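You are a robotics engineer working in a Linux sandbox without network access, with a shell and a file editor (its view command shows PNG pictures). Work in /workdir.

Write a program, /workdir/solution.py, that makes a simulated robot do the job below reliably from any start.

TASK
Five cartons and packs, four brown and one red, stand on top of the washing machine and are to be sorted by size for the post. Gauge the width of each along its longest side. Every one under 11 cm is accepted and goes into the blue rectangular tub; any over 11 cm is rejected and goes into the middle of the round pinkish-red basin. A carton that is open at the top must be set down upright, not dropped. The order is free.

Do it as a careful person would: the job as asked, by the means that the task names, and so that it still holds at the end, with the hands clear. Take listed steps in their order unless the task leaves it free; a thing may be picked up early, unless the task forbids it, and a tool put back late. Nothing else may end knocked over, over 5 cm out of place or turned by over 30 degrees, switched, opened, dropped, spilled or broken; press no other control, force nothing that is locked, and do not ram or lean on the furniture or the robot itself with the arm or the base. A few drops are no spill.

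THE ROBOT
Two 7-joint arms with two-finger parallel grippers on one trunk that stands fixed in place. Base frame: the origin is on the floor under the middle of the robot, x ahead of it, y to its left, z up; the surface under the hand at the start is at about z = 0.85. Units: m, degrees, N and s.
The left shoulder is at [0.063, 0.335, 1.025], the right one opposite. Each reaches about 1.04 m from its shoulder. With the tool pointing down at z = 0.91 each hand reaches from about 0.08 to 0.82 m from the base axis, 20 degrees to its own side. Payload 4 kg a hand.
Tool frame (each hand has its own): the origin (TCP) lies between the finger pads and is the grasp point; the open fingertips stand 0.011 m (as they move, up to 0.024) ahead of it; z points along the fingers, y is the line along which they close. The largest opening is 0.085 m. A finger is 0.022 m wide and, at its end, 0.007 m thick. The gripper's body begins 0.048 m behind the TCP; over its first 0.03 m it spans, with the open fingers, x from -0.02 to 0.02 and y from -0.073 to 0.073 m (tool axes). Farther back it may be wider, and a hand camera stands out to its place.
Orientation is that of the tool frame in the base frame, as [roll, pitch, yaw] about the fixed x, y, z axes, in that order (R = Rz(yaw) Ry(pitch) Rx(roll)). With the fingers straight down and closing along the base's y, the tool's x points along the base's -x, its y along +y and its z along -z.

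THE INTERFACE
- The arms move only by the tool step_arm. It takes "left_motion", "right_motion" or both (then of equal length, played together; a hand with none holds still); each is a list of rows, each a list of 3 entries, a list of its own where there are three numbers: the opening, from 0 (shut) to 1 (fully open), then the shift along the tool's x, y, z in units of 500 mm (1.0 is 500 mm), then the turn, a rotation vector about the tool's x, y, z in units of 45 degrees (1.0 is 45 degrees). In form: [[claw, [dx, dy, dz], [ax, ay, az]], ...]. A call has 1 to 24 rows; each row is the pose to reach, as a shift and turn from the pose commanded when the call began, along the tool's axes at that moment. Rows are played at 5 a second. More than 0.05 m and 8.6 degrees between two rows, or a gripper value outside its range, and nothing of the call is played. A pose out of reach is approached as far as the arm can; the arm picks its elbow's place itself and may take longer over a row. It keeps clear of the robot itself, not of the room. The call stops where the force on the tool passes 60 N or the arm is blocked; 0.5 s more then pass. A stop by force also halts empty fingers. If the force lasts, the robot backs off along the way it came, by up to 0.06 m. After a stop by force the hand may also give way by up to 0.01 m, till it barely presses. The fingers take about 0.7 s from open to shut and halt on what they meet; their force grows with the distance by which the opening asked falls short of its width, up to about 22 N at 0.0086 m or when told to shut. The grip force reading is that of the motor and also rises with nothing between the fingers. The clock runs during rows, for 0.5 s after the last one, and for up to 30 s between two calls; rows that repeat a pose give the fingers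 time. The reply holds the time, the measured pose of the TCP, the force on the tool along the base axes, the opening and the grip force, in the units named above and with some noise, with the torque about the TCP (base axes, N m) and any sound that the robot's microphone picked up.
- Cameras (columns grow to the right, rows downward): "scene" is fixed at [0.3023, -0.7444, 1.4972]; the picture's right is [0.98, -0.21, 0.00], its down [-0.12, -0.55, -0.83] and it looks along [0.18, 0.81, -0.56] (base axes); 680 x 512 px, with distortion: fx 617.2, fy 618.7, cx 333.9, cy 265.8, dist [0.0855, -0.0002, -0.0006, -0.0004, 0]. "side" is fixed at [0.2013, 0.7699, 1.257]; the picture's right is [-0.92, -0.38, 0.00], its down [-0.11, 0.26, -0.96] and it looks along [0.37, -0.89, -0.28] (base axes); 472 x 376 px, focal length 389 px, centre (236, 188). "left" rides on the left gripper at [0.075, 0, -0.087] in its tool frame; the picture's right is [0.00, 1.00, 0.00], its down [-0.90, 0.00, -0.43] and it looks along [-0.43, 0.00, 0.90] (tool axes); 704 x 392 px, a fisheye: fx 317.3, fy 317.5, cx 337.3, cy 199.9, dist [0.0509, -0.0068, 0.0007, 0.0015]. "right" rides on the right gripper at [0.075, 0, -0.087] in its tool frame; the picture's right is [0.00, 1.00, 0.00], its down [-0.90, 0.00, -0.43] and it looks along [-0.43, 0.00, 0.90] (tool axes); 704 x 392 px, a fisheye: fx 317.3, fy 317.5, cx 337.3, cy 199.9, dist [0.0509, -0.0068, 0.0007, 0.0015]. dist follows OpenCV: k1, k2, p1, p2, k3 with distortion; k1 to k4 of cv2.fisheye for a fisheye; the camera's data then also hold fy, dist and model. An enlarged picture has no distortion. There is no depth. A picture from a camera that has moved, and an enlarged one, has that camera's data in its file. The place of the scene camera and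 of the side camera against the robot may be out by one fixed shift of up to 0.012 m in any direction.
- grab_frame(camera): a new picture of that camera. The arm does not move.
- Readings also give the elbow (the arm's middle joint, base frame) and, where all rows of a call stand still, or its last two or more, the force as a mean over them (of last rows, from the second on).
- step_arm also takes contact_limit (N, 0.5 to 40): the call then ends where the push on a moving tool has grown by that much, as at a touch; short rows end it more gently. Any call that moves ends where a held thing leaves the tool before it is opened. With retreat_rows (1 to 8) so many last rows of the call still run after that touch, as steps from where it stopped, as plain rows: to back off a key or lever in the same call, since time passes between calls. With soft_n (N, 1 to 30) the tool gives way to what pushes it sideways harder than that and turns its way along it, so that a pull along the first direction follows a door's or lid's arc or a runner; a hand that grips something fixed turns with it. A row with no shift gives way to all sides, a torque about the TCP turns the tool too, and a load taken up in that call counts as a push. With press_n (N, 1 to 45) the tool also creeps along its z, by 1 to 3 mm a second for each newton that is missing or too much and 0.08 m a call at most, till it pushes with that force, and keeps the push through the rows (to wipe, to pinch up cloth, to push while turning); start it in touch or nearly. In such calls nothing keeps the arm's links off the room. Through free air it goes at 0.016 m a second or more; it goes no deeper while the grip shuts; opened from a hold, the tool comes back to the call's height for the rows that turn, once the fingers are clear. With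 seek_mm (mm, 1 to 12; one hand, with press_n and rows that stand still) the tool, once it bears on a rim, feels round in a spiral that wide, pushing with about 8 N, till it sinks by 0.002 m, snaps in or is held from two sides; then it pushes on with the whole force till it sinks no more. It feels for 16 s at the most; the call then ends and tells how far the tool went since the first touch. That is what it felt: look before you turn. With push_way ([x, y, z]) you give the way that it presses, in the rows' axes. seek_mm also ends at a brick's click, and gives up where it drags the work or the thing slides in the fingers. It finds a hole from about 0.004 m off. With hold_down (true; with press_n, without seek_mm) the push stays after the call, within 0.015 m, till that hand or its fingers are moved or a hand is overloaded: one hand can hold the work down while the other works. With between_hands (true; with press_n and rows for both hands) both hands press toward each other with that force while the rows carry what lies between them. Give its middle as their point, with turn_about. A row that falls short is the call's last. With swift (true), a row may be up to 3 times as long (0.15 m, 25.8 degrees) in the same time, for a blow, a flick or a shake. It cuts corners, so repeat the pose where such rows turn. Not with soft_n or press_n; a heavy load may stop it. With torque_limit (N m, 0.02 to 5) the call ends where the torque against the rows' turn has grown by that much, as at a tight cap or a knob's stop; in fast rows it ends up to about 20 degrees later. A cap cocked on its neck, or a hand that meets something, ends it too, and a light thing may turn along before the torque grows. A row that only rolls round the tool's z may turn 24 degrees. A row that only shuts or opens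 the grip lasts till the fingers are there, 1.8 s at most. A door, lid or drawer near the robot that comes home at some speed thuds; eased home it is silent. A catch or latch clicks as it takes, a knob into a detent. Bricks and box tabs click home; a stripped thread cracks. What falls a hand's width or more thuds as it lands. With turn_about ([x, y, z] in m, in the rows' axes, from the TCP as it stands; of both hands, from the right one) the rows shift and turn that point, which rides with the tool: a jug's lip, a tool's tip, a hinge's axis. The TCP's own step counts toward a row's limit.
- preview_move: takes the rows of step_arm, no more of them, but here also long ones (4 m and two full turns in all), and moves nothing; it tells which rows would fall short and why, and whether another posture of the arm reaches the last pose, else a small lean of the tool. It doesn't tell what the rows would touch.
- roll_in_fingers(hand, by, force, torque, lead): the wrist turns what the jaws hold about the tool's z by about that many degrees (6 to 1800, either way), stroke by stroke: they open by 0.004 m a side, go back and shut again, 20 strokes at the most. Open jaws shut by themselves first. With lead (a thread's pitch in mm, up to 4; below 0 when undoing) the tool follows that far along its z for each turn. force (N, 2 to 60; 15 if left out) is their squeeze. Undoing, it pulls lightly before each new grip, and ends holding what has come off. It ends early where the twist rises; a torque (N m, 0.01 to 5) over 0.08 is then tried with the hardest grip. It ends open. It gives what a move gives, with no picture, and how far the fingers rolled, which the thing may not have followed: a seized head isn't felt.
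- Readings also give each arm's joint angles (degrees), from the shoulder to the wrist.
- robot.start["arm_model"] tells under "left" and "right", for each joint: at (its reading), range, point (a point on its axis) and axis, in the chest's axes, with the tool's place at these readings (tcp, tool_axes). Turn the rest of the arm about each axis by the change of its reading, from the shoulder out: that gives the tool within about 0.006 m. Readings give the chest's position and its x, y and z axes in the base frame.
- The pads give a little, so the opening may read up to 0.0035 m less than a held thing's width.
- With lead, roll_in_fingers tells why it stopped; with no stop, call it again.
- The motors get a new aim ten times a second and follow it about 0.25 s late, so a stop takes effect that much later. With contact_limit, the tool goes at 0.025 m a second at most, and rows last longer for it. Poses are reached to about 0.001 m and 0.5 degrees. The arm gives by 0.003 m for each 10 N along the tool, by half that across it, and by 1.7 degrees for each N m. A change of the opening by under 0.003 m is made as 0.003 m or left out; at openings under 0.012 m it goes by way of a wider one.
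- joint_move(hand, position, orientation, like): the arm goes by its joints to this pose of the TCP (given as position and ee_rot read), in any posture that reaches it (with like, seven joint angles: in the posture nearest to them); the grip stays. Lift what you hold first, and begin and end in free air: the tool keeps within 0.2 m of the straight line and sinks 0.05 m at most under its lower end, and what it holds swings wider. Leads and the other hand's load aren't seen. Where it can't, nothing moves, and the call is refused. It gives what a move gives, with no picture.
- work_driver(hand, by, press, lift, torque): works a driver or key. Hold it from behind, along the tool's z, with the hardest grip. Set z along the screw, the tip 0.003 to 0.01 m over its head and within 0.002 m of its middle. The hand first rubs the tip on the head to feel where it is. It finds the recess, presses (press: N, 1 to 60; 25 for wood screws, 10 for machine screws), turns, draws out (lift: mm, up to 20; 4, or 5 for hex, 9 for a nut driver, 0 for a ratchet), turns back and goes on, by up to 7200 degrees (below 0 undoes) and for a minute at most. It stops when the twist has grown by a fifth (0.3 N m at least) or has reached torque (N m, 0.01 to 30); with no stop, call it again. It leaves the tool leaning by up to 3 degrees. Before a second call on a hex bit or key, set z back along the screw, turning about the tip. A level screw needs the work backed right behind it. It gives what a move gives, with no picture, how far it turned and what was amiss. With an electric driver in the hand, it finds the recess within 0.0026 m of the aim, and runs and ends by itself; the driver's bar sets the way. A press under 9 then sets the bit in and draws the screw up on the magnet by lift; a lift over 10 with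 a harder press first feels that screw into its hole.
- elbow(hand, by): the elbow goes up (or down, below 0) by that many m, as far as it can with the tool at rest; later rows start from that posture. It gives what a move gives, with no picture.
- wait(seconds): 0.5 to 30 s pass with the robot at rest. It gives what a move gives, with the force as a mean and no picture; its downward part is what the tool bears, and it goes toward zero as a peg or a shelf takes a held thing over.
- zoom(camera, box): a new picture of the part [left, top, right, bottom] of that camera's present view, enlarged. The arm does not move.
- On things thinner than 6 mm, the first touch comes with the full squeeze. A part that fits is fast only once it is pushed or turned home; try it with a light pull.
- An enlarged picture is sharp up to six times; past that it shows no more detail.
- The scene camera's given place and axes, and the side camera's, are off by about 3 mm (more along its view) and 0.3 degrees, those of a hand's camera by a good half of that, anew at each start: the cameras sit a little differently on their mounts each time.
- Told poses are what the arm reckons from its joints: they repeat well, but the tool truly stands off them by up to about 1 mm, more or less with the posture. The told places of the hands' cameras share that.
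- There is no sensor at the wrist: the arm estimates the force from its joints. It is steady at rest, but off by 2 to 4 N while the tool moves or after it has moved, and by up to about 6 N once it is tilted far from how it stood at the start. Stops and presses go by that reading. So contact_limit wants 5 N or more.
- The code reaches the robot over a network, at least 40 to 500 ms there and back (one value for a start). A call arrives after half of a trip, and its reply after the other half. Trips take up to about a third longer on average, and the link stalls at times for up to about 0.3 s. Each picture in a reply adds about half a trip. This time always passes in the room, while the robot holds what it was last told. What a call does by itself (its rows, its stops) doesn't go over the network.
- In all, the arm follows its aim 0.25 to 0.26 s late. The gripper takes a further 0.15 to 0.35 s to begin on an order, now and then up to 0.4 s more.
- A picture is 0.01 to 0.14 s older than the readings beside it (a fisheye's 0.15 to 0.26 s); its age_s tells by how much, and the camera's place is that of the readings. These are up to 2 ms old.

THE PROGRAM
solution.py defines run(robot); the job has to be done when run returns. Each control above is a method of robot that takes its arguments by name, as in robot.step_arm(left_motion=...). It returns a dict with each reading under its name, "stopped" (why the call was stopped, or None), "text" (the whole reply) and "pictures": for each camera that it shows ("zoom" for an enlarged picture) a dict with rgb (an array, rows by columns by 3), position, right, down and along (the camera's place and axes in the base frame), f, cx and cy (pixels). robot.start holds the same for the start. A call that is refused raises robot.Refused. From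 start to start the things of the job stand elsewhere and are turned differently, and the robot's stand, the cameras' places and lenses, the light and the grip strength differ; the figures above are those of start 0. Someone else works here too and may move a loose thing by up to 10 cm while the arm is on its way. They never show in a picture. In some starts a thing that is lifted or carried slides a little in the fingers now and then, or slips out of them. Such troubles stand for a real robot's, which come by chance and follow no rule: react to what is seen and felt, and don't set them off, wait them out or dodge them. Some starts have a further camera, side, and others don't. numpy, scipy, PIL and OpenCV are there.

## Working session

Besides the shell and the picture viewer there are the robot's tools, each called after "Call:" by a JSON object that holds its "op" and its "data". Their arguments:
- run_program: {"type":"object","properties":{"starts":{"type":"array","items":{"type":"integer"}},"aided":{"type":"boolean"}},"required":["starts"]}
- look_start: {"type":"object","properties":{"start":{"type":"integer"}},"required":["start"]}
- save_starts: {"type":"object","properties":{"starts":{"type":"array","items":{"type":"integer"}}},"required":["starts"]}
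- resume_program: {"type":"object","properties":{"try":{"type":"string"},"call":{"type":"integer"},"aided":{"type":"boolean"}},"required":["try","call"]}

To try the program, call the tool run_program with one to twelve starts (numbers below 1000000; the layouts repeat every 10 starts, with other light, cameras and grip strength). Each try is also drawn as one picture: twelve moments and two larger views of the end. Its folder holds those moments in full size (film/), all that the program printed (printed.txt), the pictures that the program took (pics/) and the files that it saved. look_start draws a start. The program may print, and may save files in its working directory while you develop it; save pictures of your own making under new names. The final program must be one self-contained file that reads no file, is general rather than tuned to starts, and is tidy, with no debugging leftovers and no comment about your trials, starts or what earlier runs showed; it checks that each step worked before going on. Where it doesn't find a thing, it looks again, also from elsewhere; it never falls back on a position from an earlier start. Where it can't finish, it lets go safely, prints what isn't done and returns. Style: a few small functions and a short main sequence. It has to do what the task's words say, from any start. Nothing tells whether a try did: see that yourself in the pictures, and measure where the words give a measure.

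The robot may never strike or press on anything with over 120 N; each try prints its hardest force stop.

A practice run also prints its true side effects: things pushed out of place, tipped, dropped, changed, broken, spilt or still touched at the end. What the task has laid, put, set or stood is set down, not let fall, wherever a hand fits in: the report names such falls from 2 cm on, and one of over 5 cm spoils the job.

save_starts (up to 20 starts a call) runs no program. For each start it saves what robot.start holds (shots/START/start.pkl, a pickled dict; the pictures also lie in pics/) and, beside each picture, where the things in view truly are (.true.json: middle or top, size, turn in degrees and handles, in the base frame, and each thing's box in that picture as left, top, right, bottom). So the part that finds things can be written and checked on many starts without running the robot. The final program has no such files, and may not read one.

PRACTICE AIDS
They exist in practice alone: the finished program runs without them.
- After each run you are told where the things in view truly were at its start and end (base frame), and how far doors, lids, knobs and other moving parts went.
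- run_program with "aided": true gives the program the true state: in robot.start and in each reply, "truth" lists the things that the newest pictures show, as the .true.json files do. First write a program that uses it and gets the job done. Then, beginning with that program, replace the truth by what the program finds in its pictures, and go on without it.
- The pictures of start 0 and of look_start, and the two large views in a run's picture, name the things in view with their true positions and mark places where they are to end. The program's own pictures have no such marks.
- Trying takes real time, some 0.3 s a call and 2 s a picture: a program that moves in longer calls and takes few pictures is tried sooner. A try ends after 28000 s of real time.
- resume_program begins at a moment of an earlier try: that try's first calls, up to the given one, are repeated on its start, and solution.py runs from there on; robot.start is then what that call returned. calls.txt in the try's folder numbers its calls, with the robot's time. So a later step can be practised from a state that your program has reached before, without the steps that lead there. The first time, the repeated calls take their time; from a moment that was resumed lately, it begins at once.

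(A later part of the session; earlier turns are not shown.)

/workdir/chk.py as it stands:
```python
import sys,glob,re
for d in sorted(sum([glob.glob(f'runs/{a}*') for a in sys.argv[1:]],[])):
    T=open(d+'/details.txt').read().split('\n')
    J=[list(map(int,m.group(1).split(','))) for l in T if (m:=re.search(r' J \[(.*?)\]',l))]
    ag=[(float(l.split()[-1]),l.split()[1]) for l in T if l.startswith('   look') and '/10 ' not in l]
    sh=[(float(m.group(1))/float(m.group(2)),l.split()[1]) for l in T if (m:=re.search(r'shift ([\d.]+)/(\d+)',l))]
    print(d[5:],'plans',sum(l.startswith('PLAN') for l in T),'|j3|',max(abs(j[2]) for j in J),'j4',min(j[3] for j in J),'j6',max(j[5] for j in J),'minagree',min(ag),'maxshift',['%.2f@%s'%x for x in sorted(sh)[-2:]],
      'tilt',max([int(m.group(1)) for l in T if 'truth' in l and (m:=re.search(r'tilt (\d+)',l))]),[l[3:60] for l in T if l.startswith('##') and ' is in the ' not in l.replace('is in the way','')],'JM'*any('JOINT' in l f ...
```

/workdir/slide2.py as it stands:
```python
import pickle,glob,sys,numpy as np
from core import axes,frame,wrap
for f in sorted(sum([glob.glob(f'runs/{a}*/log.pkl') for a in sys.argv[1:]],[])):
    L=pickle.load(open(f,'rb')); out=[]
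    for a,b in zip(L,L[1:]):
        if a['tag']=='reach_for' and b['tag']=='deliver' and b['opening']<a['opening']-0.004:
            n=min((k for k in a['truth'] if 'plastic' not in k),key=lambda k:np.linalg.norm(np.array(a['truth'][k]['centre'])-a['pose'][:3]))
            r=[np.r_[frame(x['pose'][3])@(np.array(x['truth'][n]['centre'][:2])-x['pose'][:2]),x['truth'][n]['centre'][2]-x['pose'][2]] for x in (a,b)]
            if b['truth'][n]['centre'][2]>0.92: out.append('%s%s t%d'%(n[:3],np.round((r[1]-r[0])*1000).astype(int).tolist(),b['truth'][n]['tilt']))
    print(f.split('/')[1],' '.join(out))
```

Call:
{"op": "run_program", "data": {"starts": [40,41,42,43,44,45,46,47,48,49,39], "aided": true}}

```text
start 40: the program ran to its end; ended at 490 s after 222 calls; force stops 0; side effects: none; picture: runs/016_start40/film.png
truly, at the start (base frame, m): tea box middle [0.476, -0.089, 0.889], turned 156.0 degrees; plastic basin middle [0.806, 0.021, 0.899], turned -85.0 degrees; bean seed box middle [0.492, 0.082, 0.86], turned -166.0 degrees; plastic tub middle [0.49, -0.23, 0.877], turned 0.0 degrees; pea seed box middle [0.563, 0.227, 0.86], turned 1.0 degrees; carrot seed box middle [0.614, 0.053, 0.86], turned -90.0 degrees; poppy seed parcel middle [0.395, 0.079, 0.884], turned 73.0 degrees; washing machine soap drawer middle [0.442, 0.158, 0.77], slid to 0.0 (shut 0.0, open 0.2); bottle cap middle [0.72, -0.388, 1.064], turned -20.0 degrees; paper cup middle [0.69, -0.235, 0.898], turned -10.0 degrees; washing machine program dial middle [0.351, -0.023, 0.776], turned to -0.0 degrees (shut 0.0, open 315.0); small water bottle middle [0.72, -0.388, 0.964], turned -20.0 degrees; metal trivet middle [0.725, -0.215, 0.854], turned 4.0 degrees
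truly, at the end (base frame, m): tea box middle [0.804, 0.021, 0.904], turned 157.0 degrees; plastic basin middle [0.805, 0.022, 0.899], turned -85.0 degrees; bean seed box middle [0.492, -0.233, 0.864], turned -180.0 degrees; plastic tub middle [0.492, -0.23, 0.877], turned 0.0 degrees; pea seed box middle [0.439, -0.233, 0.864], turned 0.0 degrees; carrot seed box middle [0.469, -0.233, 0.884], turned -180.0 degrees; poppy seed parcel middle [0.548, -0.233, 0.888], turned 90.0 degrees; bottle cap middle [0.72, -0.388, 1.064], turned -20.0 degrees; small water bottle middle [0.72, -0.388, 0.964], turned -20.0 degrees; paper cup middle [0.69, -0.235, 0.898], turned -10.0 degrees; metal trivet middle [0.725, -0.215, 0.854], turned 4.0 degrees; washing machine soap drawer middle [0.442, 0.158, 0.77], slid to 0.0 (shut 0.0, open 0.2)
truly, parts that move: washing machine soap drawer slides from 0 (shut) to 200 (open) mm: 0 at the start, 0 to 0 on the way, 0 at the end; washing machine program dial turns from 0 (shut) to 315 (open) degrees: -0 at the start, -0 to -0 on the way, -0 at the end; washing machine power button slides from 0 (shut) to 2 (open) mm: -0 at the start, -0 to -0 on the way, -0 at the end; washing machine start button slides from 0 (shut) to 2 (open) mm: -0 at the start, -0 to -0 on the way, -0 at the end
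the brown carton is not where it was expected
the red carton is not where it was expected
the brown carton is not where it was expected
the brown carton is not where it was expected

start 41: the program ran to its end; ended at 311 s after 146 calls; force stops 0; side effects: none; picture: runs/016_start41/film.png
truly, at the start (base frame, m): tea box middle [0.53, -0.045, 0.889], turned 167.0 degrees; plastic basin middle [0.849, 0.177, 0.899], turned -6.0 degrees; bean seed box middle [0.454, 0.218, 0.86], turned 42.0 degrees; plastic tub middle [0.551, -0.218, 0.877], turned -5.0 degrees; pea seed box middle [0.613, 0.196, 0.86], turned -170.0 degrees; carrot seed box middle [0.652, 0.069, 0.86], turned -134.0 degrees; poppy seed parcel middle [0.512, 0.096, 0.884], turned 9.0 degrees; washing machine program dial middle [0.401, -0.023, 0.776], turned to -0.0 degrees (shut 0.0, open 315.0)
truly, at the end (base frame, m): tea box middle [0.854, 0.178, 0.905], turned 169.0 degrees; plastic basin middle [0.854, 0.178, 0.899], turned -6.0 degrees; bean seed box middle [0.507, -0.219, 0.864], turned -4.0 degrees; plastic tub middle [0.552, -0.219, 0.877], turned -4.0 degrees; pea seed box middle [0.538, -0.221, 0.884], turned 176.0 degrees; carrot seed box middle [0.562, -0.223, 0.864], turned 176.0 degrees; poppy seed parcel middle [0.614, -0.225, 0.888], turned 86.0 degrees; bottle cap middle [0.77, -0.388, 1.064], turned -20.0 degrees; small water bottle middle [0.77, -0.388, 0.964], turned -20.0 degrees; paper cup middle [0.74, -0.235, 0.898], turned -10.0 degrees; washing machine soap drawer middle [0.492, 0.158, 0.77], slid to 0.0 (shut 0.0, open 0.2); metal trivet middle [0.775, -0.215, 0.854], turned 4.0 degrees
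truly, parts that move: washing machine program dial turns from 0 (shut) to 315 (open) degrees: -0 at the start, -0 to -0 on the way, -0 at the end; washing machine soap drawer slides from 0 (shut) to 200 (open) mm: 0 at the start, 0 to 0 on the way, 0 at the end; washing machine start button slides from 0 (shut) to 2 (open) mm: -0 at the start, -0 to -0 on the way, -0 at the end
the brown carton is not where it was expected

start 42: the program ran to its end; ended at 274 s after 136 calls; force stops 0; side effects: none; picture: runs/016_start42/film.png
truly, at the start (base frame, m): tea box middle [0.517, -0.047, 0.889], turned -7.0 degrees; plastic basin middle [0.805, 0.12, 0.899], turned 0.0 degrees; bean seed box middle [0.513, 0.2, 0.86], turned -161.0 degrees; plastic tub middle [0.482, -0.209, 0.877], turned 171.0 degrees; pea seed box middle [0.628, 0.279, 0.86], turned 24.0 degrees; carrot seed box middle [0.639, 0.139, 0.86], turned -13.0 degrees; poppy seed parcel middle [0.538, 0.054, 0.884], turned -125.0 degrees; washing machine soap drawer middle [0.442, 0.208, 0.77], slid to 0.0 (shut 0.0, open 0.2); washing machine program dial middle [0.351, 0.027, 0.776], turned to -0.0 degrees (shut 0.0, open 315.0); bottle cap middle [0.72, -0.338, 1.064], turned -20.0 degrees; paper cup middle [0.69, -0.185, 0.898], turned -10.0 degrees
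truly, at the end (base frame, m): tea box middle [0.804, 0.118, 0.905], turned -16.0 degrees; plastic basin middle [0.804, 0.118, 0.899], turned 0.0 degrees; bean seed box middle [0.436, -0.204, 0.864], turned 172.0 degrees; plastic tub middle [0.483, -0.209, 0.877], turned 172.0 degrees; pea seed box middle [0.49, -0.211, 0.864], turned -9.0 degrees; carrot seed box middle [0.466, -0.208, 0.884], turned -9.0 degrees; poppy seed parcel middle [0.545, -0.22, 0.888], turned -98.0 degrees; bottle cap middle [0.72, -0.338, 1.064], turned -20.0 degrees; small water bottle middle [0.72, -0.338, 0.964], turned -20.0 degrees; paper cup middle [0.69, -0.185, 0.898], turned -10.0 degrees; washing machine soap drawer middle [0.442, 0.208, 0.77], slid to 0.0 (shut 0.0, open 0.2); metal trivet middle [0.725, -0.165, 0.854], turned 4.0 degrees; standing mirror middle [0.846, -0.527, 1.084], turned -92.0 degrees
truly, parts that move: washing machine soap drawer slides from 0 (shut) to 200 (open) mm: 0 at the start, 0 to 0 on the way, 0 at the end; washing machine program dial turns from 0 (shut) to 315 (open) degrees: -0 at the start, -0 to -0 on the way, -0 at the end

start 43: the program ran to its end; ended at 325 s after 150 calls; force stops 0; side effects: none; picture: runs/016_start43/film.png
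truly, at the start (base frame, m): tea box middle [0.51, -0.114, 0.889], turned -56.0 degrees; plastic basin middle [0.827, -0.046, 0.899], turned 90.0 degrees; bean seed box middle [0.442, 0.181, 0.86], turned 48.0 degrees; plastic tub middle [0.448, -0.301, 0.877], turned 16.0 degrees; pea seed box middle [0.609, 0.164, 0.86], turned -79.0 degrees; carrot seed box middle [0.612, 0.04, 0.86], turned -107.0 degrees; poppy seed parcel middle [0.617, -0.047, 0.884], turned -90.0 degrees; washing machine soap drawer middle [0.442, 0.108, 0.77], slid to 0.0 (shut 0.0, open 0.2); bottle cap middle [0.72, -0.438, 1.064], turned -20.0 degrees; paper cup middle [0.69, -0.285, 0.898], turned -10.0 degrees; washing machine program dial middle [0.351, -0.073, 0.776], turned to -0.0 degrees (shut 0.0, open 315.0); small water bottle middle [0.72, -0.438, 0.964], turned -20.0 degrees
truly, at the end (base frame, m): tea box middle [0.829, -0.048, 0.905], turned 21.0 degrees; plastic basin middle [0.828, -0.047, 0.899], turned 90.0 degrees; bean seed box middle [0.402, -0.317, 0.864], turned 17.0 degrees; plastic tub middle [0.448, -0.301, 0.877], turned 16.0 degrees; pea seed box middle [0.407, -0.315, 0.884], turned 17.0 degrees; carrot seed box middle [0.457, -0.301, 0.864], turned 17.0 degrees; poppy seed parcel middle [0.507, -0.285, 0.888], turned -73.0 degrees; bottle cap middle [0.72, -0.438, 1.064], turned -20.0 degrees; small water bottle middle [0.72, -0.438, 0.964], turned -20.0 degrees; paper cup middle [0.69, -0.285, 0.898], turned -10.0 degrees; metal trivet middle [0.725, -0.265, 0.854], turned 4.0 degrees; washing machine soap drawer middle [0.442, 0.108, 0.77], slid to 0.0 (shut 0.0, open 0.2)
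truly, parts that move: washing machine soap drawer slides from 0 (shut) to 200 (open) mm: 0 at the start, 0 to 0 on the way, 0 at the end; washing machine program dial turns from 0 (shut) to 315 (open) degrees: -0 at the start, -0 to -0 on the way, -0 at the end
the brown carton is not where it was expected

start 44: the program ran to its end; ended at 302 s after 135 calls; force stops 0; side effects: none; picture: runs/016_start44/film.png
truly, at the start (base frame, m): tea box middle [0.554, -0.07, 0.889], turned -178.0 degrees; plastic basin middle [0.805, 0.07, 0.899], turned 0.0 degrees; bean seed box middle [0.536, 0.226, 0.86], turned 172.0 degrees; plastic tub middle [0.498, -0.223, 0.877], turned 9.0 degrees; pea seed box middle [0.631, 0.189, 0.86], turned 24.0 degrees; carrot seed box middle [0.611, 0.052, 0.86], turned 69.0 degrees; poppy seed parcel middle [0.475, 0.053, 0.884], turned 95.0 degrees; washing machine soap drawer middle [0.442, 0.158, 0.77], slid to 0.0 (shut 0.0, open 0.2); washing machine program dial middle [0.351, -0.023, 0.776], turned to -0.0 degrees (shut 0.0, open 315.0); washing machine power button middle [0.359, -0.178, 0.76], slid to -0.0 (shut 0.0, open 0.002); washing machine start button middle [0.359, -0.283, 0.76], slid to -0.0 (shut 0.0, open 0.002); paper cup middle [0.69, -0.235, 0.898], turned -10.0 degrees
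truly, at the end (base frame, m): tea box middle [0.806, 0.069, 0.905], turned 160.0 degrees; plastic basin middle [0.806, 0.069, 0.899], turned 0.0 degrees; bean seed box middle [0.506, -0.224, 0.864], turned -171.0 degrees; plastic tub middle [0.499, -0.223, 0.877], turned 9.0 degrees; pea seed box middle [0.452, -0.231, 0.864], turned 9.0 degrees; carrot seed box middle [0.449, -0.232, 0.884], turned 9.0 degrees; poppy seed parcel middle [0.559, -0.214, 0.888], turned 100.0 degrees; bottle cap middle [0.72, -0.388, 1.064], turned -20.0 degrees; small water bottle middle [0.72, -0.388, 0.964], turned -20.0 degrees; paper cup middle [0.69, -0.235, 0.898], turned -10.0 degrees; metal trivet middle [0.725, -0.215, 0.854], turned 4.0 degrees; washing machine soap drawer middle [0.442, 0.158, 0.77], slid to 0.0 (shut 0.0, open 0.2)
truly, parts that move: washing machine soap drawer slides from 0 (shut) to 200 (open) mm: 0 at the start, 0 to 0 on the way, 0 at the end; washing machine program dial turns from 0 (shut) to 315 (open) degrees: -0 at the start, -0 to -0 on the way, -0 at the end; washing machine power button slides from 0 (shut) to 2 (open) mm: -0 at the start, -0 to -0 on the way, -0 at the end; washing machine start button slides from 0 (shut) to 2 (open) mm: -0 at the start, -0 to -0 on the way, -0 at the end

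start 45: the program ran to its end; ended at 291 s after 135 calls; force stops 0; side effects: none; picture: runs/016_start45/film.png
truly, at the start (base frame, m): tea box middle [0.602, -0.097, 0.889], turned 95.0 degrees; plastic basin middle [0.803, -0.008, 0.899], turned -84.0 degrees; bean seed box middle [0.416, 0.101, 0.86], turned 82.0 degrees; plastic tub middle [0.471, -0.309, 0.877], turned 176.0 degrees; pea seed box middle [0.517, 0.194, 0.86], turned -87.0 degrees; carrot seed box middle [0.591, 0.056, 0.86], turned -171.0 degrees; poppy seed parcel middle [0.475, -0.031, 0.884], turned -141.0 degrees; paper cup middle [0.69, -0.285, 0.898], turned -10.0 degrees; washing machine program dial middle [0.351, -0.073, 0.776], turned to -0.0 degrees (shut 0.0, open 315.0); washing machine soap drawer middle [0.442, 0.108, 0.77], slid to 0.0 (shut 0.0, open 0.2); bottle cap middle [0.72, -0.438, 1.064], turned -20.0 degrees; metal trivet middle [0.725, -0.265, 0.854], turned 4.0 degrees; small water bottle middle [0.72, -0.438, 0.964], turned -20.0 degrees
truly, at the end (base frame, m): tea box middle [0.81, -0.01, 0.905], turned -157.0 degrees; plastic basin middle [0.809, -0.01, 0.899], turned -85.0 degrees; bean seed box middle [0.482, -0.312, 0.864], turned 175.0 degrees; plastic tub middle [0.474, -0.309, 0.877], turned 177.0 degrees; pea seed box middle [0.459, -0.311, 0.884], turned -4.0 degrees; carrot seed box middle [0.428, -0.308, 0.864], turned -4.0 degrees; poppy seed parcel middle [0.536, -0.316, 0.888], turned -94.0 degrees; bottle cap middle [0.72, -0.438, 1.064], turned -20.0 degrees; small water bottle middle [0.72, -0.438, 0.964], turned -20.0 degrees; paper cup middle [0.69, -0.285, 0.898], turned -10.0 degrees; metal trivet middle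 [0.725, -0.265, 0.854], turned 4.0 degrees; washing machine soap drawer middle [0.442, 0.108, 0.77], slid to 0.0 (shut 0.0, open 0.2)
truly, parts that move: washing machine program dial turns from 0 (shut) to 315 (open) degrees: -0 at the start, -0 to -0 on the way, -0 at the end; washing machine soap drawer slides from 0 (shut) to 200 (open) mm: 0 at the start, 0 to 0 on the way, 0 at the end; washing machine start button slides from 0 (shut) to 2 (open) mm: -0 at the start, -0 to -0 on the way, -0 at the end

start 46: the program ran to its end; ended at 307 s after 156 calls; force stops 0; side effects: none; picture: runs/016_start46/film.png
truly, at the start (base frame, m): tea box middle [0.578, -0.033, 0.889], turned -160.0 degrees; plastic basin middle [0.802, 0.065, 0.899], turned 179.0 degrees; bean seed box middle [0.506, 0.205, 0.86], turned -166.0 degrees; plastic tub middle [0.549, -0.23, 0.877], turned 83.0 degrees; pea seed box middle [0.595, 0.24, 0.86], turned 81.0 degrees; carrot seed box middle [0.59, 0.1, 0.86], turned -103.0 degrees; poppy seed parcel middle [0.484, 0.088, 0.884], turned 2.0 degrees; washing machine program dial middle [0.401, -0.023, 0.776], turned to -0.0 degrees (shut 0.0, open 315.0); washing machine power button middle [0.409, -0.178, 0.76], slid to -0.0 (shut 0.0, open 0.002); washing machine start button middle [0.409, -0.283, 0.76], slid to -0.0 (shut 0.0, open 0.002)
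truly, at the end (base frame, m): tea box middle [0.804, 0.064, 0.905], turned 160.0 degrees; plastic basin middle [0.803, 0.064, 0.899], turned 180.0 degrees; bean seed box middle [0.549, -0.241, 0.864], turned -97.0 degrees; plastic tub middle [0.549, -0.23, 0.877], turned 83.0 degrees; pea seed box middle [0.554, -0.186, 0.864], turned -96.0 degrees; carrot seed box middle [0.549, -0.24, 0.884], turned -97.0 degrees; poppy seed parcel middle [0.543, -0.292, 0.888], turned -7.0 degrees; paper cup middle [0.74, -0.235, 0.898], turned -10.0 degrees; washing machine soap drawer middle [0.492, 0.158, 0.77], slid to 0.0 (shut 0.0, open 0.2); washing machine power button middle [0.409, -0.178, 0.76], slid to -0.0 (shut 0.0, open 0.002); metal trivet middle [0.775, -0.215, 0.854], turned 4.0 degrees; washing machine start button middle [0.409, -0.283, 0.76], slid to -0.0 (shut 0.0, open 0.002); washing machine program dial middle [0.401, -0.023, 0.776], turned to -0.0 degrees (shut 0.0, open 315.0); bottle cap middle [0.77, -0.388, 1.064], turned -20.0 degrees; small water bottle middle [0.77, -0.388, 0.964], turned -20.0 degrees; drinking glass middle [0.925, -0.28, 0.9], turned 0.0 degrees
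truly, parts that move: washing machine program dial turns from 0 (shut) to 315 (open) degrees: -0 at the start, -0 to -0 on the way, -0 at the end; washing machine power button slides from 0 (shut) to 2 (open) mm: -0 at the start, -0 to -0 on the way, -0 at the end; washing machine start button slides from 0 (shut) to 2 (open) mm: -0 at the start, -0 to -0 on the way, -0 at the end; washing machine soap drawer slides from 0 (shut) to 200 (open) mm: 0 at the start, 0 to 0 on the way, 0 at the end
the brown carton is not where it was expected
the brown carton is not where it was expected
not done: 1 brown of 4 not sorted

start 47: the program ran to its end; ended at 425 s after 213 calls; force stops 0; side effects: none; picture: runs/016_start47/film.png
truly, at the start (base frame, m): tea box middle [0.54, -0.02, 0.889], turned 0.0 degrees; plastic basin middle [0.852, 0.201, 0.899], turned 94.0 degrees; bean seed box middle [0.534, 0.212, 0.86], turned 10.0 degrees; plastic tub middle [0.56, -0.162, 0.877], turned 9.0 degrees; pea seed box middle [0.625, 0.265, 0.86], turned 94.0 degrees; carrot seed box middle [0.717, -0.02, 0.86], turned -107.0 degrees; poppy seed parcel middle [0.501, 0.078, 0.884], turned -55.0 degrees; washing machine soap drawer middle [0.492, 0.208, 0.77], slid to 0.0 (shut 0.0, open 0.2); washing machine power button middle [0.409, -0.128, 0.76], slid to -0.0 (shut 0.0, open 0.002); washing machine start button middle [0.409, -0.233, 0.76], slid to -0.0 (shut 0.0, open 0.002); bottle cap middle [0.77, -0.338, 1.064], turned -20.0 degrees; paper cup middle [0.74, -0.185, 0.898], turned -10.0 degrees; washing machine program dial middle [0.401, 0.027, 0.776], turned to -0.0 degrees (shut 0.0, open 315.0); small water bottle middle [0.77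, -0.338, 0.964], turned -20.0 degrees; metal trivet middle [0.775, -0.165, 0.854], turned 4.0 degrees
truly, at the end (base frame, m): tea box middle [0.858, 0.202, 0.905], turned -9.0 degrees; plastic basin middle [0.857, 0.202, 0.899], turned 94.0 degrees; bean seed box middle [0.569, -0.164, 0.864], turned 9.0 degrees; plastic tub middle [0.56, -0.163, 0.877], turned 9.0 degrees; pea seed box middle [0.516, -0.173, 0.864], turned 9.0 degrees; carrot seed box middle [0.543, -0.169, 0.884], turned -171.0 degrees; poppy seed parcel middle [0.622, -0.156, 0.888], turned -81.0 degrees; bottle cap middle [0.77, -0.338, 1.064], turned -20.0 degrees; small water bottle middle [0.77, -0.338, 0.964], turned -20.0 degrees; paper cup middle [0.74, -0.185, 0.898], turned -10.0 degrees; washing machine soap drawer middle [0.492, 0.208, 0.77], slid to 0.0 (shut 0.0, open 0.2); washing machine power button middle [0.409, -0.128, 0.76], slid to -0.0 (shut 0.0, open 0.002)
truly, parts that move: washing machine soap drawer slides from 0 (shut) to 200 (open) mm: 0 at the start, 0 to 0 on the way, 0 at the end; washing machine power button slides from 0 (shut) to 2 (open) mm: -0 at the start, -0 to -0 on the way, -0 at the end; washing machine start button slides from 0 (shut) to 2 (open) mm: -0 at the start, -0 to -0 on the way, -0 at the end; washing machine program dial turns from 0 (shut) to 315 (open) degrees: -0 at the start, -0 to -0 on the way, -0 at the end
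the fingers do not feel the width that was seen
the fingers do not feel the width that was seen
the brown carton is not where it was expected
the brown carton is not where it was expected

start 48: the program ran to its end; ended at 343 s after 138 calls; force stops 0; side effects: none; picture: runs/016_start48/film.png
truly, at the start (base frame, m): tea box middle [0.493, -0.088, 0.889], turned -3.0 degrees; plastic basin middle [0.841, 0.127, 0.899], turned 86.0 degrees; bean seed box middle [0.477, 0.148, 0.86], turned -114.0 degrees; plastic tub middle [0.514, -0.234, 0.877], turned 177.0 degrees; pea seed box middle [0.576, 0.178, 0.86], turned 180.0 degrees; carrot seed box middle [0.641, 0.032, 0.86], turned 176.0 degrees; poppy seed parcel middle [0.526, 0.054, 0.884], turned 148.0 degrees; washing machine soap drawer middle [0.492, 0.158, 0.77], slid to 0.0 (shut 0.0, open 0.2); washing machine program dial middle [0.401, -0.023, 0.776], turned to -0.0 degrees (shut 0.0, open 315.0)
truly, at the end (base frame, m): tea box middle [0.84, 0.126, 0.905], turned -15.0 degrees; plastic basin middle [0.84, 0.127, 0.899], turned 86.0 degrees; bean seed box middle [0.527, -0.238, 0.864], turned 177.0 degrees; plastic tub middle [0.518, -0.235, 0.877], turned 177.0 degrees; pea seed box middle [0.522, -0.239, 0.884], turned 177.0 degrees; carrot seed box middle [0.468, -0.235, 0.864], turned 177.0 degrees; poppy seed parcel middle [0.578, -0.24, 0.888], turned 87.0 degrees; bottle cap middle [0.77, -0.388, 1.064], turned -20.0 degrees; small water bottle middle [0.77, -0.388, 0.964], turned -20.0 degrees; paper cup middle [0.74, -0.235, 0.898], turned -10.0 degrees; washing machine soap drawer middle [0.492, 0.158, 0.77], slid to 0.0 (shut 0.0, open 0.2);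 metal trivet middle [0.775, -0.215, 0.854], turned 4.0 degrees
truly, parts that move: washing machine soap drawer slides from 0 (shut) to 200 (open) mm: 0 at the start, 0 to 0 on the way, 0 at the end; washing machine program dial turns from 0 (shut) to 315 (open) degrees: -0 at the start, -0 to -0 on the way, -0 at the end; washing machine start button slides from 0 (shut) to 2 (open) mm: -0 at the start, -0 to -0 on the way, -0 at the end

start 49: the program ran to its end; ended at 425 s after 188 calls; force stops 0; side effects: none; picture: runs/016_start49/film.png
truly, at the start (base frame, m): tea box middle [0.54, -0.07, 0.889], turned 0.0 degrees; plastic basin middle [0.879, 0.079, 0.899], turned -179.0 degrees; bean seed box middle [0.503, 0.229, 0.86], turned 30.0 degrees; plastic tub middle [0.57, -0.225, 0.877], turned -92.0 degrees; pea seed box middle [0.691, 0.249, 0.86], turned 101.0 degrees; carrot seed box middle [0.645, 0.05, 0.86], turned -157.0 degrees; poppy seed parcel middle [0.519, 0.03, 0.884], turned -63.0 degrees; washing machine power button middle [0.409, -0.178, 0.76], slid to -0.0 (shut 0.0, open 0.002); washing machine program dial middle [0.401, -0.023, 0.776], turned to -0.0 degrees (shut 0.0, open 315.0); paper cup middle [0.74, -0.235, 0.898], turned -10.0 degrees; bottle cap middle [0.77, -0.388, 1.064], turned -20.0 degrees; washing machine soap drawer middle [0.492, 0.158, 0.77], slid to 0.0 (shut 0.0, open 0.2); small water bottle middle [0.77, -0.388, 0.964], turned -20.0 degrees; metal trivet middle [0.775, -0.215, 0.854], turned 4.0 degrees
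truly, at the end (base frame, m): tea box middle [0.884, 0.078, 0.905], turned -17.0 degrees; plastic basin middle [0.883, 0.078, 0.899], turned -178.0 degrees; bean seed box middle [0.584, -0.191, 0.884], turned 85.0 degrees; plastic tub middle [0.573, -0.226, 0.877], turned -94.0 degrees; pea seed box middle [0.581, -0.176, 0.864], turned 86.0 degrees; carrot seed box middle [0.575, -0.237, 0.864], turned 85.0 degrees; poppy seed parcel middle [0.572, -0.288, 0.888], turned -5.0 degrees; bottle cap middle [0.77, -0.388, 1.064], turned -20.0 degrees; small water bottle middle [0.77, -0.388, 0.964], turned -20.0 degrees; paper cup middle [0.74, -0.235, 0.898], turned -10.0 degrees; washing machine soap drawer middle [0.492, 0.158, 0.77], slid to 0.0 (shut 0.0, open 0.2); metal trivet middle [0.775, -0.215, 0.854], turned 4.0 degrees
truly, parts that move: washing machine power button slides from 0 (shut) to 2 (open) mm: -0 at the start, -0 to -0 on the way, -0 at the end; washing machine program dial turns from 0 (shut) to 315 (open) degrees: -0 at the start, -0 to -0 on the way, -0 at the end; washing machine soap drawer slides from 0 (shut) to 200 (open) mm: 0 at the start, 0 to 0 on the way, 0 at the end; washing machine start button slides from 0 (shut) to 2 (open) mm: -0 at the start, -0 to -0 on the way, -0 at the end

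start 39: the program ran to its end; ended at 358 s after 151 calls; force stops 0; side effects: none; picture: runs/016_start39/film.png
truly, at the start (base frame, m): tea box middle [0.54, -0.07, 0.889], turned 0.0 degrees; plastic basin middle [0.879, 0.079, 0.899], turned -179.0 degrees; bean seed box middle [0.503, 0.229, 0.86], turned 30.0 degrees; plastic tub middle [0.57, -0.225, 0.877], turned -92.0 degrees; pea seed box middle [0.691, 0.249, 0.86], turned 101.0 degrees; carrot seed box middle [0.645, 0.05, 0.86], turned -157.0 degrees; poppy seed parcel middle [0.519, 0.03, 0.884], turned -63.0 degrees; washing machine power button middle [0.409, -0.178, 0.76], slid to -0.0 (shut 0.0, open 0.002); washing machine start button middle [0.409, -0.283, 0.76], slid to -0.0 (shut 0.0, open 0.002); washing machine program dial middle [0.401, -0.023, 0.776], turned to -0.0 degrees (shut 0.0, open 315.0); paper cup middle [0.74, -0.235, 0.898], turned -10.0 degrees; bottle cap middle [0.77, -0.388, 1.064], turned -20.0 degrees
truly, at the end (base frame, m): tea box middle [0.877, 0.08, 0.905], turned -17.0 degrees; plastic basin middle [0.877, 0.081, 0.899], turned -178.0 degrees; bean seed box middle [0.574, -0.219, 0.884], turned -95.0 degrees; plastic tub middle [0.571, -0.236, 0.877], turned -95.0 degrees; pea seed box middle [0.577, -0.188, 0.864], turned -95.0 degrees; carrot seed box middle [0.571, -0.24, 0.864], turned -95.0 degrees; poppy seed parcel middle [0.567, -0.298, 0.888], turned -5.0 degrees; bottle cap middle [0.77, -0.388, 1.064], turned -20.0 degrees; small water bottle middle [0.77, -0.388, 0.964], turned -20.0 degrees; paper cup middle [0.74, -0.235, 0.898], turned -10.0 degrees; washing machine start button middle [0.409, -0.283, 0.76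], slid to -0.0 (shut 0.0, open 0.002); washing machine soap drawer middle [0.492, 0.158, 0.77], slid to 0.0 (shut 0.0, open 0.2); washing machine power button middle [0.409, -0.178, 0.76], slid to -0.0 (shut 0.0, open 0.002); metal trivet middle [0.775, -0.215, 0.854], turned 4.0 degrees
truly, parts that move: washing machine power button slides from 0 (shut) to 2 (open) mm: -0 at the start, -0 to -0 on the way, -0 at the end; washing machine start button slides from 0 (shut) to 2 (open) mm: -0 at the start, -0 to -0 on the way, -0 at the end; washing machine program dial turns from 0 (shut) to 315 (open) degrees: -0 at the start, -0 to -0 on the way, -0 at the end; washing machine soap drawer slides from 0 (shut) to 200 (open) mm: 0 at the start, 0 to 0 on the way, 0 at the end
the brown carton is not where it was expected
```

```bash
cd /workdir && python chk.py 016; python slide2.py 016
```

```text
016_start39 plans 6 |j3| 61 j4 18 j6 108 minagree (0.43, '39') maxshift ['0.46@21', '5.06@4'] tilt 1 ['the brown carton is not where it was expected']  []
016_start40 plans 9 |j3| 61 j4 21 j6 101 minagree (0.33, '48') maxshift ['2.81@34', '5.54@16'] tilt 0 ['the brown carton is not where it was expected', 'the red carton is not where it was expected', 'the brown carton is not where it was expected', 'the brown carton is not where it was expected']  []
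016_start41 plans 6 |j3| 51 j4 26 j6 103 minagree (0.34, '49') maxshift ['0.29@40', '4.74@23'] tilt 1 ['the brown carton is not where it was expected']  []
016_start42 plans 5 |j3| 150 j4 32 j6 102 minagree (0.42, '35') maxshift ['0.33@13', '0.49@16'] tilt 1 []  []
016_start43 plans 6 |j3| 67 j4 24 j6 100 minagree (0.36, '26') maxshift ['0.29@16', '8.60@41'] tilt 1 ['the brown carton is not where it was expected']  []
016_start44 plans 5 |j3| 53 j4 21 j6 101 minagree (0.38, '34') maxshift ['0.29@14', '0.36@16'] tilt 1 []  []
016_start45 plans 5 |j3| 45 j4 29 j6 106 minagree (0.36, '26') maxshift ['0.25@14', '0.25@22'] tilt 1 []  []
016_start46 plans 6 |j3| 46 j4 36 j6 105 minagree (0.34, '49') maxshift ['1.22@50', '7.70@23'] tilt 1 ['the brown carton is not where it was expected', 'the brown carton is not where it was expected', 'not done: 1 brown of 4 not sorted']  []
016_start47 plans 9 |j3| 48 j4 18 j6 100 minagree (0.08, '21') maxshift ['0.87@4', '7.09@27'] tilt 1 ['the fingers do not feel the width that was seen', 'the fingers do not feel the width that was seen', 'the brown carton is not where it was expected', 'the brown carton is not where it was expected']  []
016_start48 plans 5 |j3| 54 j4 28 j6 100 minagree (0.27, '26') maxshift ['0.33@13', '0.35@16'] tilt 1 []  []
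016_start49 plans 7 |j3| 46 j4 16 j6 101 minagree (0.32, '34') maxshift ['0.39@40', '0.43@30'] tilt 4 []  []
016_start39 pop[2, -2, -1] t1 tea[-1, -7, -4] t1 car[1, -2, -2] t0 pea[0, -2, 0] t0 bea[1, -2, 1] t0
016_start40 tea[-2, 4, -8] t0 pop[0, 0, -4] t0 bea[0, 0, -2] t0 pea[0, 0, 2] t0 car[-1, 1, 0] t0
016_start41 pop[0, -2, 0] t0 tea[-1, 5, -2] t0 car[-1, 0, -2] t0 bea[0, -1, 0] t1 pea[0, -1, -2] t0
016_start42 pop[0, -1, -1] t0 tea[-1, -3, -4] t0 pea[0, 0, 0] t0 bea[0, -1, 0] t1 car[0, 0, 0] t1
016_start43 pop[-1, -1, -1] t0 tea[-2, -4, -4] t0 car[1, -3, -1] t1 bea[1, 0, -1] t0 pea[0, -3, 0] t0
016_start44 pop[0, 1, 1] t0 tea[0, 4, -2] t1 bea[-1, 2, -1] t1 pea[-1, 1, -1] t0 car[0, 1, 0] t0
016_start45 pop[0, -2, 0] t0 tea[0, 1, -1] t0 bea[0, -2, -1] t0 car[0, -2, -1] t0 pea[0, -2, -1] t0
016_start46 pop[0, 0, 0] t1 tea[-1, 4, -4] t0 bea[1, -1, -1] t0 pea[0, 0, -1] t0 car[1, -1, 0] t0
016_start47 tea[-1, -2, -2] t0 pop[0, 1, 1] t0 bea[0, 1, 0] t0 pea[1, -1, 0] t1 car[-1, 0, 0] t0
016_start48 pop[1, 0, -2] t0 tea[-1, -4, -6] t0 bea[0, -1, 0] t0 car[-1, 1, -1] t0 pea[-1, -2, -2] t1
016_start49 pop[-1, -3, 0] t0 tea[-1, -4, -4] t0 car[0, -3, 0] t0 pea[0, 0, 0] t0 bea[0, -2, -1] t0
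```

```bash
cd /workdir && ls && cat mk.sh && wc -l src/*.py && cat src/a_head.py src/b_see.py
```

```text
chk.py
core.py
ev.py
ev2.py
ev3.py
geo.py
lib0.py
logs.py
mk.sh
my
pics
runs
shots
slide.py
slide2.py
solution.py
src
start0
stats.py
truth.py
v1.py
v2.py
v3.py
v4.py
v5.py
v6.py
v7.py
v8.py
v9.py
cat src/a_head.py src/b_see.py src/c_hand.py src/d_plan.py src/e_job.py > core.py
if [ "$1" = dev ]; then cat core.py src/dev.py > solution.py; fi
if [ "$1" = final ]; then cp core.py solution.py; fi
  103 src/a_head.py
  105 src/aided.py
  207 src/b_see.py
  166 src/c_hand.py
  145 src/d_plan.py
   54 src/dev.py
  238 src/e_job.py
 1018 total
"""Gauge the cartons on the washing machine and sort them: under 11 cm to the tub, over it to the basin."""
from contextlib import suppress
from dataclasses import dataclass, replace
from itertools import islice, product

import cv2
import numpy as np
from scipy.optimize import minimize
from scipy.spatial.transform import Rotation

TOP = 0.85          # height of the washing machine's top
LIMIT = 0.11        # longest side that is still accepted
FLOOR = 0.004       # thickness of a container's floor
JAWS = 0.085        # largest opening
WRIST = 0.31        # from the TCP back to the wrist
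UPPER, FORE = 0.421, 0.314  # upper arm and forearm
SHOULDER = np.array([0.063, 0.335, 1.025])
CABINET = (0.53, 1.335)     # beyond this x the wrist stays under this z, clear of the wall cabinet


class Trouble(Exception):
    """A step did not go as planned; the hand backs off and the top is looked over again."""


def unit(degrees):
    return np.array([np.cos(np.radians(degrees)), np.sin(np.radians(degrees))])


def frame(degrees):
    """Rows: the directions along and across a yaw."""
    return np.array([unit(degrees), unit(degrees + 90)])


def wrap(angle, period=360):
    return (angle + period / 2) % period - period / 2


# ---------------------------------------------------------------- things

SQUARE = np.array([[1, 1], [-1, 1], [-1, -1], [1, -1]])
ARC = np.concatenate([SQUARE * unit(angle) for angle in np.linspace(3, 87, 7)])


@dataclass(eq=False)
class Thing:
    """An upright box or bowl. kind: brown, red, tub or basin; yaw is that of its long side."""
    kind: str
    xy: np.ndarray
    yaw: float
    size: np.ndarray
    base: float = TOP

    @property
    def top(self):
        return self.base + self.size[2]

    @property
    def hollow(self):
        return self.kind in ("tub", "basin")

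    @property
    def rounding(self):
        return {"tub": 0.025, "basin": self.size[1] / 2}.get(self.kind, 0.0)

    @property
    def taper(self):
        """By how much a container's foot is narrower than its rim, on each side."""
        return {"tub": 0.15, "basin": 0.45}.get(self.kind, 0.0) * self.size[2]

    def local(self, xy):
        return (xy - self.xy) @ frame(self.yaw).T

    def outside(self, xy):
        """Signed distance from the outline, seen from above."""
        q = np.abs(self.local(xy)) - self.size[:2] / 2 + self.rounding
        return np.linalg.norm(np.maximum(q, 0), axis=-1) + np.minimum(q.max(-1), 0) - self.rounding

    def gap(self, points):
        """Room between this thing and points that come down from above, beside it or into it."""
        side, above = self.outside(points[:, :2]), points[:, 2] - self.top
        if self.hollow and side[np.argmin(above)] < 0:
            side = self.taper * np.minimum(above, 0) / self.size[2] - side - 0.002
        return np.maximum(side, above).min()

    def corners(self):
        """Points whose convex hull is the thing."""
        rings = {"brown": [(0, 0), (1, 0)], "red": [(0, 0), (0.64, 0), (1, 0.007)],
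                 "tub": [(0, self.taper), (1, 0)], "basin": [(0, self.taper), (0.45, 0.018), (1, 0)]}[self.kind]
        level, inset = np.array(rings).T[:, :, None, None]
        arc = ARC if self.hollow else SQUARE
        ring = np.sign(arc) * (self.size[:2] / 2 - self.rounding) + arc * (self.rounding - inset)
        height = np.broadcast_to(self.base + level * self.size[2], ring[..., :1].shape)
        return np.concatenate([self.xy + ring @ frame(self.yaw), height], axis=2).reshape(-1, 3)

    def sole(self):
        """Points that cover the underside."""
        grid = np.array(list(product(np.linspace(-0.5, 0.5, 9), repeat=2)))
        return np.c_[self.xy + grid * self.size[:2] @ frame(self.yaw), np.full(len(grid), self.base)]


def room(points, things):
    return min([thing.gap(points) for thing in things], default=1.0)


# ---------------------------------------------------------------- seeing
# Each picture is laid flat on the plane of the top, 1 mm to a cell. There a thing covers the shadow that it
# would cast from the camera, and it is found by fitting that shadow to its colour in all views at once.

ORIGIN, CELLS = np.array([0.15, -0.65]), (1150, 1300)
BOWLS = {"tub": np.array([0.20, 0.14, 0.055]), "basin": np.array([0.24, 0.24, 0.099])}


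def cell(xy):
    return (xy - ORIGIN) * 1000


def ramp(value, low, high):
    return np.clip((value - low) / (high - low), 0, 1)


def project(picture, points):
    """Pixels of points in a hand camera's fisheye picture."""
    seen = (points - picture["position"]) @ np.array([picture["right"], picture["down"], picture["along"]]).T
    radius = np.linalg.norm(seen[..., :2], axis=-1, keepdims=True) + 1e-9
    angle = np.minimum(np.arctan2(radius, seen[..., 2:]), 1.5)
    bent = angle * np.polyval([*picture["dist"][::-1], 1], angle ** 2)
    return seen[..., :2] / radius * bent * [picture["f"], picture["fy"]] + [picture["cx"], picture["cy"]]


def paint(image, points, value):
    """Fill the convex hull of the points."""
    cv2.fillConvexPoly(image, cv2.convexHull(np.round(points * 16).astype(np.int32)), value, shift=4)
    return image


def hulls(mask):
    """The mask with each of its patches filled out to a convex one."""
    filled = np.zeros(mask.shape, np.float32)
    for contour in cv2.findContours(mask.astype(np.uint8), cv2.RETR_EXTERNAL, cv2.CHAIN_APPROX_SIMPLE)[0]:
        paint(filled, contour, 1)
    return filled


def mostly_within(mask, area):
    """What lies within the area of the mask, with the whole of each patch that lies mostly within it."""
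    _, patch = cv2.connectedComponents(mask.astype(np.uint8))
    share = np.bincount(patch.ravel(), area.ravel()) / np.bincount(patch.ravel())
    return mask & ((share[patch] > 0.4) | (area > 0))


def shrunk(image, by):
    return cv2.erode(image, np.ones((2 * by + 1, 2 * by + 1)))


class View:
    """One hand camera's picture as votes for (above 0) and against (below 0) each kind of thing."""

    def __init__(self, picture, hidden):
        self.eye = picture["position"]
        rows, columns = np.mgrid[4.5:CELLS[1]:10, 4.5:CELLS[0]:10]
        plane = np.dstack([ORIGIN[0] + columns / 1000, ORIGIN[1] + rows / 1000, np.full(rows.shape, TOP)])
        pixels = cv2.resize(project(picture, plane).astype(np.float32), CELLS)
        clear = cv2.circle(np.zeros(picture["rgb"].shape[:2], np.uint8), (int(picture["cx"]), int(picture["cy"])),
                           int(1.16 * picture["f"]), 1, cv2.FILLED)
        for points in hidden:
            paint(clear, project(picture, points), 0)
        self.seen = cv2.remap(shrunk(clear, 4), pixels, None, cv2.INTER_NEAREST) > 0
        self.weight = self.seen * cv2.resize((0.1 / np.sum((plane - self.eye) ** 2, axis=2)).astype(np.float32), CELLS)
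        smooth = cv2.GaussianBlur(picture["rgb"].astype(np.float32), (0, 0), 0.8)
        red, green, blue = cv2.split(np.log(cv2.remap(smooth, pixels, None, cv2.INTER_LINEAR) + 4))
        self.colour = np.dstack([red - green, green - blue + 0.08 * (green - 5), green])
        self.colour -= self.white()
        redness, yellowness, light = cv2.split(self.colour)
        self.bare = (self.seen * ramp(yellowness, 0.13, 0.09) * ramp(np.abs(redness - 0.05), 0.28, 0.18)
                     * ramp(light, -0.7, -0.45))

    def white(self):
        """The colour of the bare top: the lighter half of what is nearly grey there."""
        (left, near), (right, far) = cell(np.array([[0.42, -0.33], [0.90, 0.21]])).astype(int)
        sample = self.colour[near:far:3, left:right:3][self.seen[near:far:3, left:right:3]]
        grey = sample[(np.abs(sample[:, 0] - 0.05) < 0.2) & (np.abs(sample[:, 1] - 0.05) < 0.2)]
        if len(grey) < 100:
            raise Trouble("the top is not in view")
        grey = grey[grey[:, 1] < np.percentile(grey[:, 1], 25) + 0.08]
        return np.median(grey[grey[:, 2] >= np.median(grey[:, 2])], axis=0)

    def vote(self, top):
        """Sort the colours. Brown counts only in patches that lie on the top, as the floor looks the same."""
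        redness, yellowness, light = cv2.split(self.colour)
        on_top = paint(np.zeros_like(light), cell(top), 1)
        blue = ramp(redness, -0.15, -0.3) * self.seen
        pink = ramp(redness - np.maximum(yellowness - 0.05, 0) * 1.5, 0.2, 0.34) * self.seen
        scarlet = ramp(redness, 0.75, 1.0)
        plain = (1 - pink) * (1 - blue) * self.seen
        card = ramp(yellowness, 0.025, 0.06) * plain
        patches = np.maximum(mostly_within((card > 0.9) & (light > -0.55), on_top), on_top * (card > 0.9))
        brown = ramp(yellowness, 0.09, 0.13) * patches * plain
        lit = brown * ramp(light, -0.7, -0.5)
        label = shrunk(hulls(patches), 3) * (1 - brown)
        gap = shrunk(self.bare * (1 - card) * (1 - label) * on_top, 5) * (self.weight > 0.45)
        inside = np.maximum(ramp(light, -0.45, -0.7) * ramp(yellowness, 0.18, 0.12), 0.5 * card * (1 - brown))
        wall = pink * (0.5 + 0.5 * scarlet) - 0.25 * (1 - pink)
        mouth = inside * plain * on_top - 0.35 * self.bare * (1 - card) - pink - 0.3 * (blue + brown)
        tub, basin, against = hulls(blue > 0.5), hulls(pink > 0.5), np.maximum(self.bare, 0.3)
        votes = {"brown": 0.6 * brown + 0.4 * lit + 0.3 * label * card - (1 - label) * (self.bare + 0.2 * (blue + pink)) - 4 * gap,
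                 "lit": lit - self.bare * (1 - label),
                 "red": wall, "mouth": mouth - wall,
                 "tub": tub - (1 - tub) * against, "basin": pink * (1 - scarlet) - (1 - basin) * against}
        self.votes = {kind: ((vote - 0.02) * self.weight).astype(np.float32) for kind, vote in votes.items()}
        return self

    def shadow(self, corners):
        scale = (self.eye[2] - TOP) / np.maximum(self.eye[2] - corners[:, 2:], 0.01)
        return cell(self.eye[:2] + (corners[:, :2] - self.eye[:2]) * scale)

    def tally(self, corners, image):
        """The sum of an image within the shadow of these corners."""
        shadow = self.shadow(corners)
        left, near = np.clip(shadow.min(axis=0).astype(int), 0, np.subtract(CELLS, 1))
        right, far = np.maximum(shadow.max(axis=0).astype(int) + 2, [left + 1, near + 1])
        part = image[near:far, left:right]
        return cv2.sumElems(part * paint(np.zeros_like(part), shadow - [left, near], 1))[0]


def cover(views, things, kinds=("brown", "lit", "red", "mouth")):
    """Take known things out of the votes for these kinds."""
    for view, thing, kind in product(views, things, kinds):
        paint(view.votes[kind], view.shadow(replace(thing, size=thing.size + [0.005, 0.005, 0.002]).corners()), 0)


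def outline(views):
    """Corners of the washing machine's top, from its front against the floor and its long left edge."""
    (left, near), (right, middle), (_, far) = cell(np.array([[0.42, -0.25], [0.85, 0.15], [0.85, 0.42]])).astype(int)
    bare = np.sum([view.bare for view in views], axis=0) > 0.8 * np.sum([view.seen for view in views], axis=0)
    front = ORIGIN[0] + np.argmax(bare[near:middle].mean(axis=0) > 0.4) / 1000
    steps = [np.abs(cv2.blur(cv2.Sobel(view.colour, -1, 0, 1), (5, 5))).sum(axis=2) * view.seen for view in views]
    side = 0.15 + np.argmax(np.median(np.array(steps)[:, middle:far, left:right], axis=2).sum(axis=0)) / 1000
    return np.array(list(product((front, front + 0.55), (side - 0.60, side))))


def support(thing, views):
    """The votes for a thing within its shadows; the red carton's open mouth has votes of its own."""
    corners = thing.corners()
    parts = [(corners, thing.kind)] + [(corners[-4:], "mouth")] * (thing.kind == "red")
    return sum(view.tally(part, view.votes[kind]) for view in views for part, kind in parts)


def agreement(thing, views):
    """The mean vote within a thing's shadows: high where the thing is just what the pictures show."""
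    corners = thing.corners()
    return support(thing, views) / (sum(view.tally(corners, view.weight) for view in views) + 1)


def changed(thing, by):
    """The thing shifted along and across, turned and, by any further numbers, resized."""
    size = np.maximum(thing.size + np.pad(by[3:], (0, 6 - len(by))), 0.004)
    yaw = thing.yaw + np.degrees(by[2] / max(size[0], 0.05))
    return replace(thing, xy=thing.xy + by[:2] @ frame(thing.yaw), yaw=yaw, size=size)


def fit(thing, views, step, sides=0):
    """Fit a thing to the views by short steps, so that it cannot leap to a neighbour or swallow it."""
    count, score = 3 + sides, support(thing, views)
    for turn in range(20):
        simplex = np.vstack([np.zeros(count), (-1) ** turn * step * np.eye(count)])
        best = minimize(lambda by: -support(changed(thing, by), views), simplex[0], method="Nelder-Mead",
                        bounds=[(-3 * step, 3 * step)] * count,
                        options={"initial_simplex": simplex, "xatol": step / 12, "fatol": np.inf, "maxfev": 14 * count})
        thing, gain, score = changed(thing, best.x), -best.fun - score, -best.fun
        if turn and gain < 0.002 * abs(score):
            break
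    return thing


def best_fit(guesses, views, step, sides=0):
    fits = [fit(guess, views, step, sides) for guess in guesses]
    return fit(max(fits, key=lambda thing: support(thing, views)), views, 0.002, sides)


def peak(views, kind, width):
    """The place where the votes for a kind are densest over a square of this width, and their mean there."""
    total = cv2.blur(np.sum([view.votes[kind] for view in views], axis=0), (width, width))
    _, height, _, place = cv2.minMaxLoc(total)
    return ORIGIN + np.array(place) / 1000, height


def find_bowl(kind, views):
    xy, _ = peak(views, kind, 130)
    bowl = best_fit([Thing(kind, xy, yaw, BOWLS[kind]) for yaw in (0, 60, 120)], views, 0.015)
    return bowl if agreement(bowl, views) > 0.45 else None


def find_cartons(kind, clue, views, count, base=TOP):
    """Up to so many cartons of one colour, each grown from a small one where the clue's votes are densest."""
    found = []
    seed, step = ([0.04, 0.03, 0.02], 0.004) if kind == "brown" else ([0.10, 0.05, 0.07], 0.01)
    for _ in range(count + 3):
        xy, strength = peak(views, clue, 25)
        if len(found) >= count or strength < 0.35:
            break
        carton = best_fit([Thing(kind, xy, yaw, np.array(seed), base) for yaw in (0, 60, 120)], views, step, 3)
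        if carton.size[1] > carton.size[0]:
            carton = replace(carton, yaw=carton.yaw + 90, size=carton.size[[1, 0, 2]])
        cover(views, [Thing(kind, xy, 0, np.array([0.02, 0.02, 0]))], [clue])
        if carton.size.min() > 0.011 and np.median(carton.size) > 0.03 and agreement(carton, views) > 0.3:
            found.append(carton)
            cover(views, [carton])
        else:
            cover(views, [carton], [clue])
    return found
```

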